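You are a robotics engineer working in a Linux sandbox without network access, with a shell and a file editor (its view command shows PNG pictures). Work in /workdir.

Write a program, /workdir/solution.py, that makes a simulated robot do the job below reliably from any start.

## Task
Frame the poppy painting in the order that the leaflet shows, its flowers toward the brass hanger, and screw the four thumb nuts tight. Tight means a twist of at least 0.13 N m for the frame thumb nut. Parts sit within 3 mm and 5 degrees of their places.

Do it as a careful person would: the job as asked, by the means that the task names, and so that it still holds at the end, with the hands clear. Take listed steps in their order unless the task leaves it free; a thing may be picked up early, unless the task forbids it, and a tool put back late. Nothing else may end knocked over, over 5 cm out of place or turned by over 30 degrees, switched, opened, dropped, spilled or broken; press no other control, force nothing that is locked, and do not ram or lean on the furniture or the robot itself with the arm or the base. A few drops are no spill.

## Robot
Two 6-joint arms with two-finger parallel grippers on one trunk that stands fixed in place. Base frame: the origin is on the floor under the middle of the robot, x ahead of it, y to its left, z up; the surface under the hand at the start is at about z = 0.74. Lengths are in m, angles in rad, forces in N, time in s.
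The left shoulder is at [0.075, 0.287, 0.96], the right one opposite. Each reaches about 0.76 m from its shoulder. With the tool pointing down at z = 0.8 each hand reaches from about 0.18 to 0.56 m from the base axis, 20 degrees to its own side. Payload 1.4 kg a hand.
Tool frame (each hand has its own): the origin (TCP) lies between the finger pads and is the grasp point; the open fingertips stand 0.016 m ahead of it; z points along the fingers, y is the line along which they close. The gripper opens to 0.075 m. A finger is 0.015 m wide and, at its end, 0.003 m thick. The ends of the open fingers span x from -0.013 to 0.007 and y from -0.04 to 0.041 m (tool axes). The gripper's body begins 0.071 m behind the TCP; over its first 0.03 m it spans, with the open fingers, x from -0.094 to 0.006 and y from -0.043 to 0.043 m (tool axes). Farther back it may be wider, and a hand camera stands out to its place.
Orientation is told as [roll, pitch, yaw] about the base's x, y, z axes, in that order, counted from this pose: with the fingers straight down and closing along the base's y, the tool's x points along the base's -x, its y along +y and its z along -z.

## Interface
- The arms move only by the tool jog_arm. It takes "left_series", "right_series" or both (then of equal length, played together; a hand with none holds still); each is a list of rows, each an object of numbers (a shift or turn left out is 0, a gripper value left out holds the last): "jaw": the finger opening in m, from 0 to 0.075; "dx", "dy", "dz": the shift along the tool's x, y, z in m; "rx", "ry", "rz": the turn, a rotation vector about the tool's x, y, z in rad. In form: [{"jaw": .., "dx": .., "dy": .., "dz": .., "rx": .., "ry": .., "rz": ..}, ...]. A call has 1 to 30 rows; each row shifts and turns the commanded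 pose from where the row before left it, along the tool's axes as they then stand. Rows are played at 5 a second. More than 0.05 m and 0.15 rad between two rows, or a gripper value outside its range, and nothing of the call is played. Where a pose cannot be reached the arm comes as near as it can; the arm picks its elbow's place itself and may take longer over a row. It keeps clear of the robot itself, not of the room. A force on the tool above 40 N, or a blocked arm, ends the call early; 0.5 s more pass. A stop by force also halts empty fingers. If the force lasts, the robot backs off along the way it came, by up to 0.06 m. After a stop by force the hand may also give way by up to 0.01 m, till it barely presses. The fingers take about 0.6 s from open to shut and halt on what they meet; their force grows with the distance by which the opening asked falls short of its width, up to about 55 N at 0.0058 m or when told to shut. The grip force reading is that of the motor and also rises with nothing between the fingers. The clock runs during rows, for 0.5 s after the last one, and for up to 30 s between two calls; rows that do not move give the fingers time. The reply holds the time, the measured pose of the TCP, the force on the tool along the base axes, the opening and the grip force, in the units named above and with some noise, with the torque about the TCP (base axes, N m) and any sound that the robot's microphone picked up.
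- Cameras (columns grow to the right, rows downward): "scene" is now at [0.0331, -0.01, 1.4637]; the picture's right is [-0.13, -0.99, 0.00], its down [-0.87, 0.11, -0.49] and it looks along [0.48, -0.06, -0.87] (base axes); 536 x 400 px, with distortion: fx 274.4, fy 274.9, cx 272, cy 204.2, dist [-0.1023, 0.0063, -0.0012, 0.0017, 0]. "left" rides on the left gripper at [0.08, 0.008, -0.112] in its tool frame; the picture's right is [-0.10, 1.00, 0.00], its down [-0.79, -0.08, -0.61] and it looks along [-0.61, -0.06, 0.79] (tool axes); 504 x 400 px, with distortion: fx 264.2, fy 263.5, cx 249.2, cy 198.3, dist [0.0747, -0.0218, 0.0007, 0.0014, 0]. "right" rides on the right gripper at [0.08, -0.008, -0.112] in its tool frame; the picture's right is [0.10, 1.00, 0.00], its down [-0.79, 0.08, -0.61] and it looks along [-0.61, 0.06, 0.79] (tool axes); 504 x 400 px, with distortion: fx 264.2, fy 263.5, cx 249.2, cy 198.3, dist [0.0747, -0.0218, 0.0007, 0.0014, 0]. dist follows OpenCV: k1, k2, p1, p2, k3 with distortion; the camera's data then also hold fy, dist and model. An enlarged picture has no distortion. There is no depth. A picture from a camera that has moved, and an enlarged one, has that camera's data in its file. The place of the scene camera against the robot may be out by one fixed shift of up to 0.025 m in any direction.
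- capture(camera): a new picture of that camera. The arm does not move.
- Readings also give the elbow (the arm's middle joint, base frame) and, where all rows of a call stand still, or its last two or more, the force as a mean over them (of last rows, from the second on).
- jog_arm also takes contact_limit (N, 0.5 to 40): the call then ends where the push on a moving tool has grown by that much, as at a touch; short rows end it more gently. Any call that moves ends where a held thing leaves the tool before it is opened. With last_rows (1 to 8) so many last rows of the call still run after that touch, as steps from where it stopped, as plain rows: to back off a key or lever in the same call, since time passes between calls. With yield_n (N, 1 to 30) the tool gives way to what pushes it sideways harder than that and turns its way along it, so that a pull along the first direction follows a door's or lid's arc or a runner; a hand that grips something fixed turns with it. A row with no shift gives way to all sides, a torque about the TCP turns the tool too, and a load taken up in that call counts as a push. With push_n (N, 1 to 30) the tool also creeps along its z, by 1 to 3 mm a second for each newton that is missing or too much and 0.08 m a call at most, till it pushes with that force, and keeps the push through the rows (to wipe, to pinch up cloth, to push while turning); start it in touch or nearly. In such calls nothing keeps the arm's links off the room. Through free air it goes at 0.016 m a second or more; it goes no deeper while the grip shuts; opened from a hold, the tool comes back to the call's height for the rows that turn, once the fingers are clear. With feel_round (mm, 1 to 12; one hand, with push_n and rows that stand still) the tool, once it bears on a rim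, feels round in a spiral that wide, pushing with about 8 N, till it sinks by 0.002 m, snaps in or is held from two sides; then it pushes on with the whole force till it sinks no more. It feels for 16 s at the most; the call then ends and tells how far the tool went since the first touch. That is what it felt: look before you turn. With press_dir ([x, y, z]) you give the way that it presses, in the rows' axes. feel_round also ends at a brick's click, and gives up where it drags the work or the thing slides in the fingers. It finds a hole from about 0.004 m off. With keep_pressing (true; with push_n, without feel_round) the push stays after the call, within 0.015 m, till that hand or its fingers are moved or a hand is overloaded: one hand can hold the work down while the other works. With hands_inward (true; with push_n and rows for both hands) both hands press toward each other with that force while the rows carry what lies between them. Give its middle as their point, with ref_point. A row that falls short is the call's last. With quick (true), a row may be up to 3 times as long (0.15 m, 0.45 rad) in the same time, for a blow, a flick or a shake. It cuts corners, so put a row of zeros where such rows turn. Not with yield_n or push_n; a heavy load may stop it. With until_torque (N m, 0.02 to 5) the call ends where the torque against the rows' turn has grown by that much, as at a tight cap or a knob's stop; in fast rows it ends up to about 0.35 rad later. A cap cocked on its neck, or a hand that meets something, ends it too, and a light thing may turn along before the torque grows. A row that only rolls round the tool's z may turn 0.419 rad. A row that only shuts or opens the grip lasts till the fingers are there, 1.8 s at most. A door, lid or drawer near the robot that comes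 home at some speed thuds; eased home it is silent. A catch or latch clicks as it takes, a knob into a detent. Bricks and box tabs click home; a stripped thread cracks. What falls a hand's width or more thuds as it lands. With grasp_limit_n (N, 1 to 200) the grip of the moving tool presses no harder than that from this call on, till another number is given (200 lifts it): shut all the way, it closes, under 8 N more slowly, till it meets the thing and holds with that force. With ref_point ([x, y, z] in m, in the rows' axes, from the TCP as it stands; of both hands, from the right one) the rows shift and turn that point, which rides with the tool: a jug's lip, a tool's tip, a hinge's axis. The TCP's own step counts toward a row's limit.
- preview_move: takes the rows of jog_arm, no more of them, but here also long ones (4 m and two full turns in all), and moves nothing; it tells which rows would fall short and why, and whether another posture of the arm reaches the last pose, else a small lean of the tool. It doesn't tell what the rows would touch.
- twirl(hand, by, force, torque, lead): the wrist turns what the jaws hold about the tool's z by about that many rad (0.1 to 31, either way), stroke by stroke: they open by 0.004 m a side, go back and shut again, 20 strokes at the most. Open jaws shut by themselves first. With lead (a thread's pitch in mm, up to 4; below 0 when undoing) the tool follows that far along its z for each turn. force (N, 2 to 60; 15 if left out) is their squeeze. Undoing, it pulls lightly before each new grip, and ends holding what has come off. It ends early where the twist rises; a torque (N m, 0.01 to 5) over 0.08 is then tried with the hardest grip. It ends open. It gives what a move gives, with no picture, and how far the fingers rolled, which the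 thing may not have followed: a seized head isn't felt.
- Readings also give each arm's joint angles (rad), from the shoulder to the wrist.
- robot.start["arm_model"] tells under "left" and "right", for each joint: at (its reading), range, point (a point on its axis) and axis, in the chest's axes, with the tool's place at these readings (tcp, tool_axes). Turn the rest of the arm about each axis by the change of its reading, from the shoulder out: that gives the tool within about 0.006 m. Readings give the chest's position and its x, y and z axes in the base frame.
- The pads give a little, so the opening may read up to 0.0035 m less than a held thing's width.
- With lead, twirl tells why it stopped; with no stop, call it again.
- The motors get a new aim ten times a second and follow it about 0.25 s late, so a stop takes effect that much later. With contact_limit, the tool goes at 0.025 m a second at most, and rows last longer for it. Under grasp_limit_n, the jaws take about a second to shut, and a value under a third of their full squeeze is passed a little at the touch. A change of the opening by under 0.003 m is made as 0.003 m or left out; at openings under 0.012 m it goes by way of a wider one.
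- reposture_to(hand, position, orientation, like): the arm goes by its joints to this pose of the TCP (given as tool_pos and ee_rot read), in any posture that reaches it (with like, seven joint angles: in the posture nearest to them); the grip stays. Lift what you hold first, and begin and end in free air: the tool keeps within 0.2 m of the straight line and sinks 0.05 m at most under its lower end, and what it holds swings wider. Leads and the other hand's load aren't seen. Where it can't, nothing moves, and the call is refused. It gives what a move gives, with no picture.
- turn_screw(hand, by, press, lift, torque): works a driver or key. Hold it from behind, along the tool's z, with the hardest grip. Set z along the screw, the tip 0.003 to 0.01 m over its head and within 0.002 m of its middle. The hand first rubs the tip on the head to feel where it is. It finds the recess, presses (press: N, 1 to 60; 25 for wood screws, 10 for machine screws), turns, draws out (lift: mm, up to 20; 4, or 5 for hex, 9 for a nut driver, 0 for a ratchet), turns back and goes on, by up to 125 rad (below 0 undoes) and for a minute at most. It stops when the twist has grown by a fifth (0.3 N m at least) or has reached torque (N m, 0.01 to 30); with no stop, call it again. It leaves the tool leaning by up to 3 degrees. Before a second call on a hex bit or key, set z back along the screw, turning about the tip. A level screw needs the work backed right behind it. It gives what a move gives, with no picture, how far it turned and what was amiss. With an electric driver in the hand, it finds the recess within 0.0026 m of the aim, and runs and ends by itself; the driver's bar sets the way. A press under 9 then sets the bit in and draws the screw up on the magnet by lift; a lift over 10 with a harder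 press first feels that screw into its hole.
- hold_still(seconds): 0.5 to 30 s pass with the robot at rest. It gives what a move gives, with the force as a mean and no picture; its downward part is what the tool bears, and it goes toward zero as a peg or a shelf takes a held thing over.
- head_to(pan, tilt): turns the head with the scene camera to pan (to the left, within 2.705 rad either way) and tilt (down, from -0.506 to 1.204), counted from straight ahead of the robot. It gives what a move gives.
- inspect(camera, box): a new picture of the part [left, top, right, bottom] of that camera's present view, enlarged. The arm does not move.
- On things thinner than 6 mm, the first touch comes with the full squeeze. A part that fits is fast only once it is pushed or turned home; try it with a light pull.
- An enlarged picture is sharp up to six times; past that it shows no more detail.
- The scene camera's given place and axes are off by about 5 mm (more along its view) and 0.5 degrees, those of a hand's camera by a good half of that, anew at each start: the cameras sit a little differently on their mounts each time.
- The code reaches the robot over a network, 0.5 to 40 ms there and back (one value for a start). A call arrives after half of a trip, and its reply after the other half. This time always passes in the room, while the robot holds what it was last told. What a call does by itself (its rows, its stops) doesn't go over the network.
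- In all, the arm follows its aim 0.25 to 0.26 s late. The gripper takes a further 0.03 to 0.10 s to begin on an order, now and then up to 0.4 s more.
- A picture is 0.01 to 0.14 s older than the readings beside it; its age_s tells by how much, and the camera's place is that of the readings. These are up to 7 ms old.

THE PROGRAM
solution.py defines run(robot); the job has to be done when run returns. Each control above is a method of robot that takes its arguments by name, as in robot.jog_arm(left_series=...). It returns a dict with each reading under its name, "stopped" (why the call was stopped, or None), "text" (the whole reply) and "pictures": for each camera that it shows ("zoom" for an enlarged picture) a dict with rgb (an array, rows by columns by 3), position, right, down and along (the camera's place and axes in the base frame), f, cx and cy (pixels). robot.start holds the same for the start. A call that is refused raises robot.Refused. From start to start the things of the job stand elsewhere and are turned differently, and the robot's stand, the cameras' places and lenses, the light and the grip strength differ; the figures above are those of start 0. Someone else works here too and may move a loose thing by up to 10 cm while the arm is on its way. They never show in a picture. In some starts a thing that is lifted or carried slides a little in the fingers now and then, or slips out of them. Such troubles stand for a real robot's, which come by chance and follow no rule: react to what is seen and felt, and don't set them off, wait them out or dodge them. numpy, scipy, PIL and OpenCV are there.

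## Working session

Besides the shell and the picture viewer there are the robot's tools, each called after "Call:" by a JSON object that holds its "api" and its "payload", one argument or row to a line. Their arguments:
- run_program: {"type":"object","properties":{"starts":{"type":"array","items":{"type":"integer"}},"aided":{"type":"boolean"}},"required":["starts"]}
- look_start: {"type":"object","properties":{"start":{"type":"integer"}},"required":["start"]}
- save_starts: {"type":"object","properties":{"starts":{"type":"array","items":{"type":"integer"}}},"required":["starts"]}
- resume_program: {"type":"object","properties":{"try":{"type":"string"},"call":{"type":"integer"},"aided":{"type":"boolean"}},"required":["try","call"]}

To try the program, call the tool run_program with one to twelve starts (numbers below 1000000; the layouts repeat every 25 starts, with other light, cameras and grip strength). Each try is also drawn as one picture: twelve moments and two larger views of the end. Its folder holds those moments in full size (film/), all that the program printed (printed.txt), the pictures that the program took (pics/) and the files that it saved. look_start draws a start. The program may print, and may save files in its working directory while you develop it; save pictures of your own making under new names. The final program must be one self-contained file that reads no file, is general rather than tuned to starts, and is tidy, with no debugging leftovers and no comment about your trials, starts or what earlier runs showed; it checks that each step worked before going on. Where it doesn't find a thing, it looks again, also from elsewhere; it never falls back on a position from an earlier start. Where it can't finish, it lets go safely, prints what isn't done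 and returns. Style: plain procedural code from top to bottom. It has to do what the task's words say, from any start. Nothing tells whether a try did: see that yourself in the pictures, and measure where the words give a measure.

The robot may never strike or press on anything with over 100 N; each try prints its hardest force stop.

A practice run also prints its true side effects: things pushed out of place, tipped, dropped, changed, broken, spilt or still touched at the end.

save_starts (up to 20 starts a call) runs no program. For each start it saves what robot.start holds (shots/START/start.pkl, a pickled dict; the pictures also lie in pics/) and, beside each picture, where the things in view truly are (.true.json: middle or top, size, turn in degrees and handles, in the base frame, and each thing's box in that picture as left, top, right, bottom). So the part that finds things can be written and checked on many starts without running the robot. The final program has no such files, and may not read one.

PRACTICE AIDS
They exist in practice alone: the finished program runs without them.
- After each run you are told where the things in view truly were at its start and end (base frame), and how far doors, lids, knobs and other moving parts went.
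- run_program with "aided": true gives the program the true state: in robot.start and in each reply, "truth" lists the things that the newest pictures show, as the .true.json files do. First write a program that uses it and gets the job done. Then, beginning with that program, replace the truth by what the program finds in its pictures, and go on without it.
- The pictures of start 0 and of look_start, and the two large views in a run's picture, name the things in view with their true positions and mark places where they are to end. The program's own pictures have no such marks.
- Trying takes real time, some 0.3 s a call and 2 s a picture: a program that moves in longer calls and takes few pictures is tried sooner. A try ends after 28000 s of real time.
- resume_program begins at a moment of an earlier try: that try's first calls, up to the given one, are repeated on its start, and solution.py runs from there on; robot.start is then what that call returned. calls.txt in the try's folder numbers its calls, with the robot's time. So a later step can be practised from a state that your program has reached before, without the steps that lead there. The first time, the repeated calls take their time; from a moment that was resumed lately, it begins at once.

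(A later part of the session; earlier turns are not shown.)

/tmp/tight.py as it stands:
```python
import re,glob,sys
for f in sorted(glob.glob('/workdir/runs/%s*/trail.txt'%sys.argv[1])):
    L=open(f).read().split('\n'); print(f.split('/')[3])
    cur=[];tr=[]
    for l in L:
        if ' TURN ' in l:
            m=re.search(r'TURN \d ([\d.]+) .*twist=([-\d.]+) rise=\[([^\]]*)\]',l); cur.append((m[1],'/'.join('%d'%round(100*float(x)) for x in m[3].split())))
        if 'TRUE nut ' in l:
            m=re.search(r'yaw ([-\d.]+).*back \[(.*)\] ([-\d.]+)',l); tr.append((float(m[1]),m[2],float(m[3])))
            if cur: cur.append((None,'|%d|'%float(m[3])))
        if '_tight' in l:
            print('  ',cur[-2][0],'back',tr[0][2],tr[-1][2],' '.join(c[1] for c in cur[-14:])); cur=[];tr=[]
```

```bash
cd /workdir && cat /tmp/ends.py; python3 /tmp/tight.py 060
```

```text
import sys,glob
from PIL import Image, ImageDraw
runs=sorted(glob.glob('/workdir/runs/%s_*'%sys.argv[1])); W,H=400,300
im=Image.new('RGB',(W*4,H*((len(runs)+3)//4)))
for k,r in enumerate(runs):
    f=sorted(glob.glob(r+'/film/*.png'))[-1]; a=Image.open(f).convert('RGB'); w,h=a.size
    a=a.crop((int(w*.17),int(h*.24),int(w*.83),int(h*.9))).resize((W,H),Image.LANCZOS)
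    ImageDraw.Draw(a).text((4,4),r.split('/')[-1],fill=(0,0,255)); im.paste(a,(k%4*W,k//4*H))
im.save('/tmp/a.png')
```

```bash
cd /workdir && python3 - <<'E'
import glob
from PIL import Image, ImageDraw
W,H=520,390
im=Image.new('RGB',(W*3,H*2))
for k,s in enumerate((218,219,220)):
    fs=sorted(glob.glob('runs/060_start%d/film/*.png'%s))
    for j,f in enumerate((fs[0],fs[-1])):
        a=Image.open(f).convert('RGB'); w,h=a.size
        a=a.crop((int(w*.17),int(h*.24),int(w*.83),int(h*.9))).resize((W,H),Image.LANCZOS)
        ImageDraw.Draw(a).text((4,4),'%d %s'%(s,f.split('/')[-1]),fill=(0,0,255)); im.paste(a,(k*W,j*H))
im.save('/tmp/a.png')
E
```

```text
(no output)
```

View /tmp/a.png

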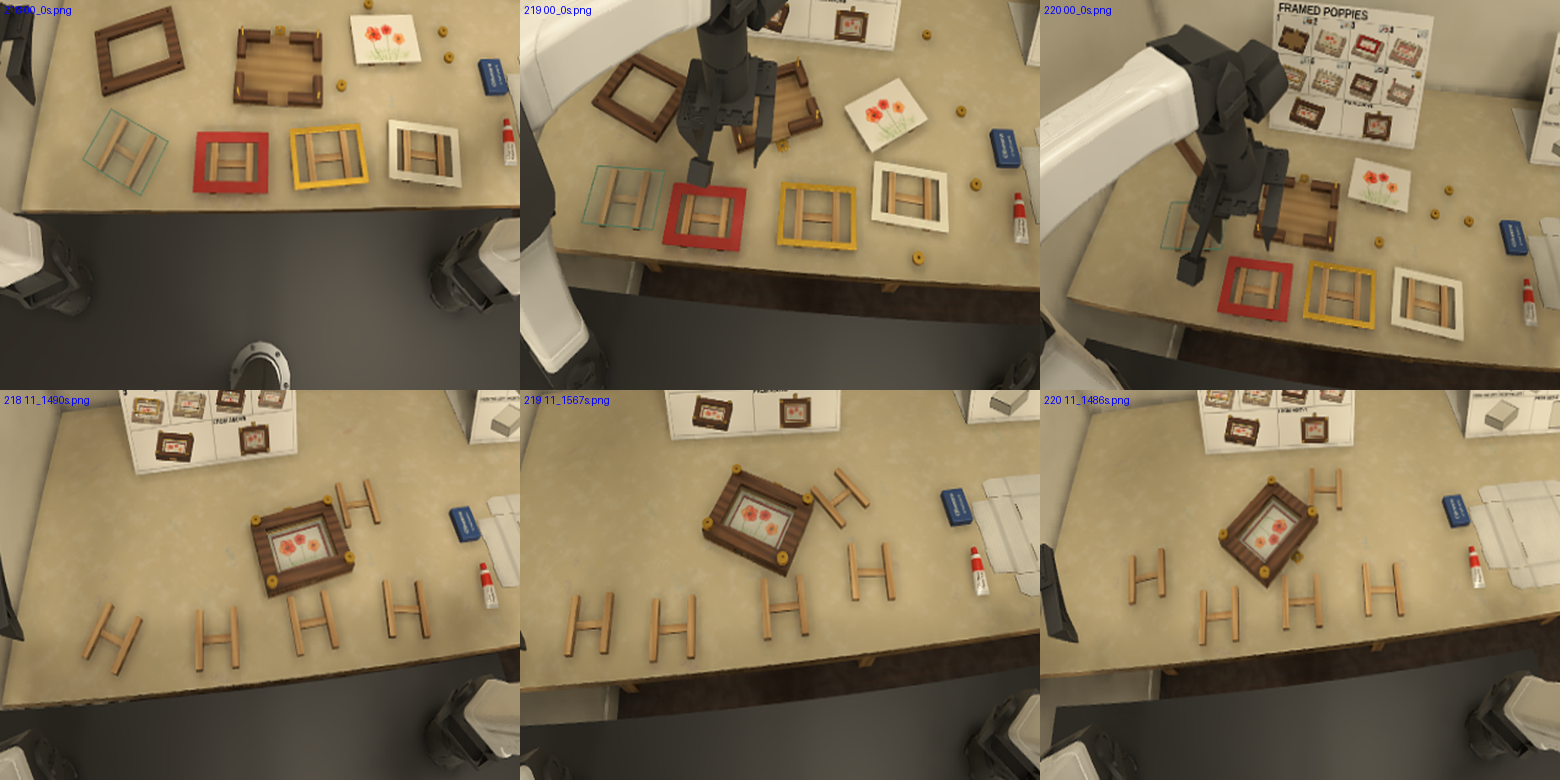

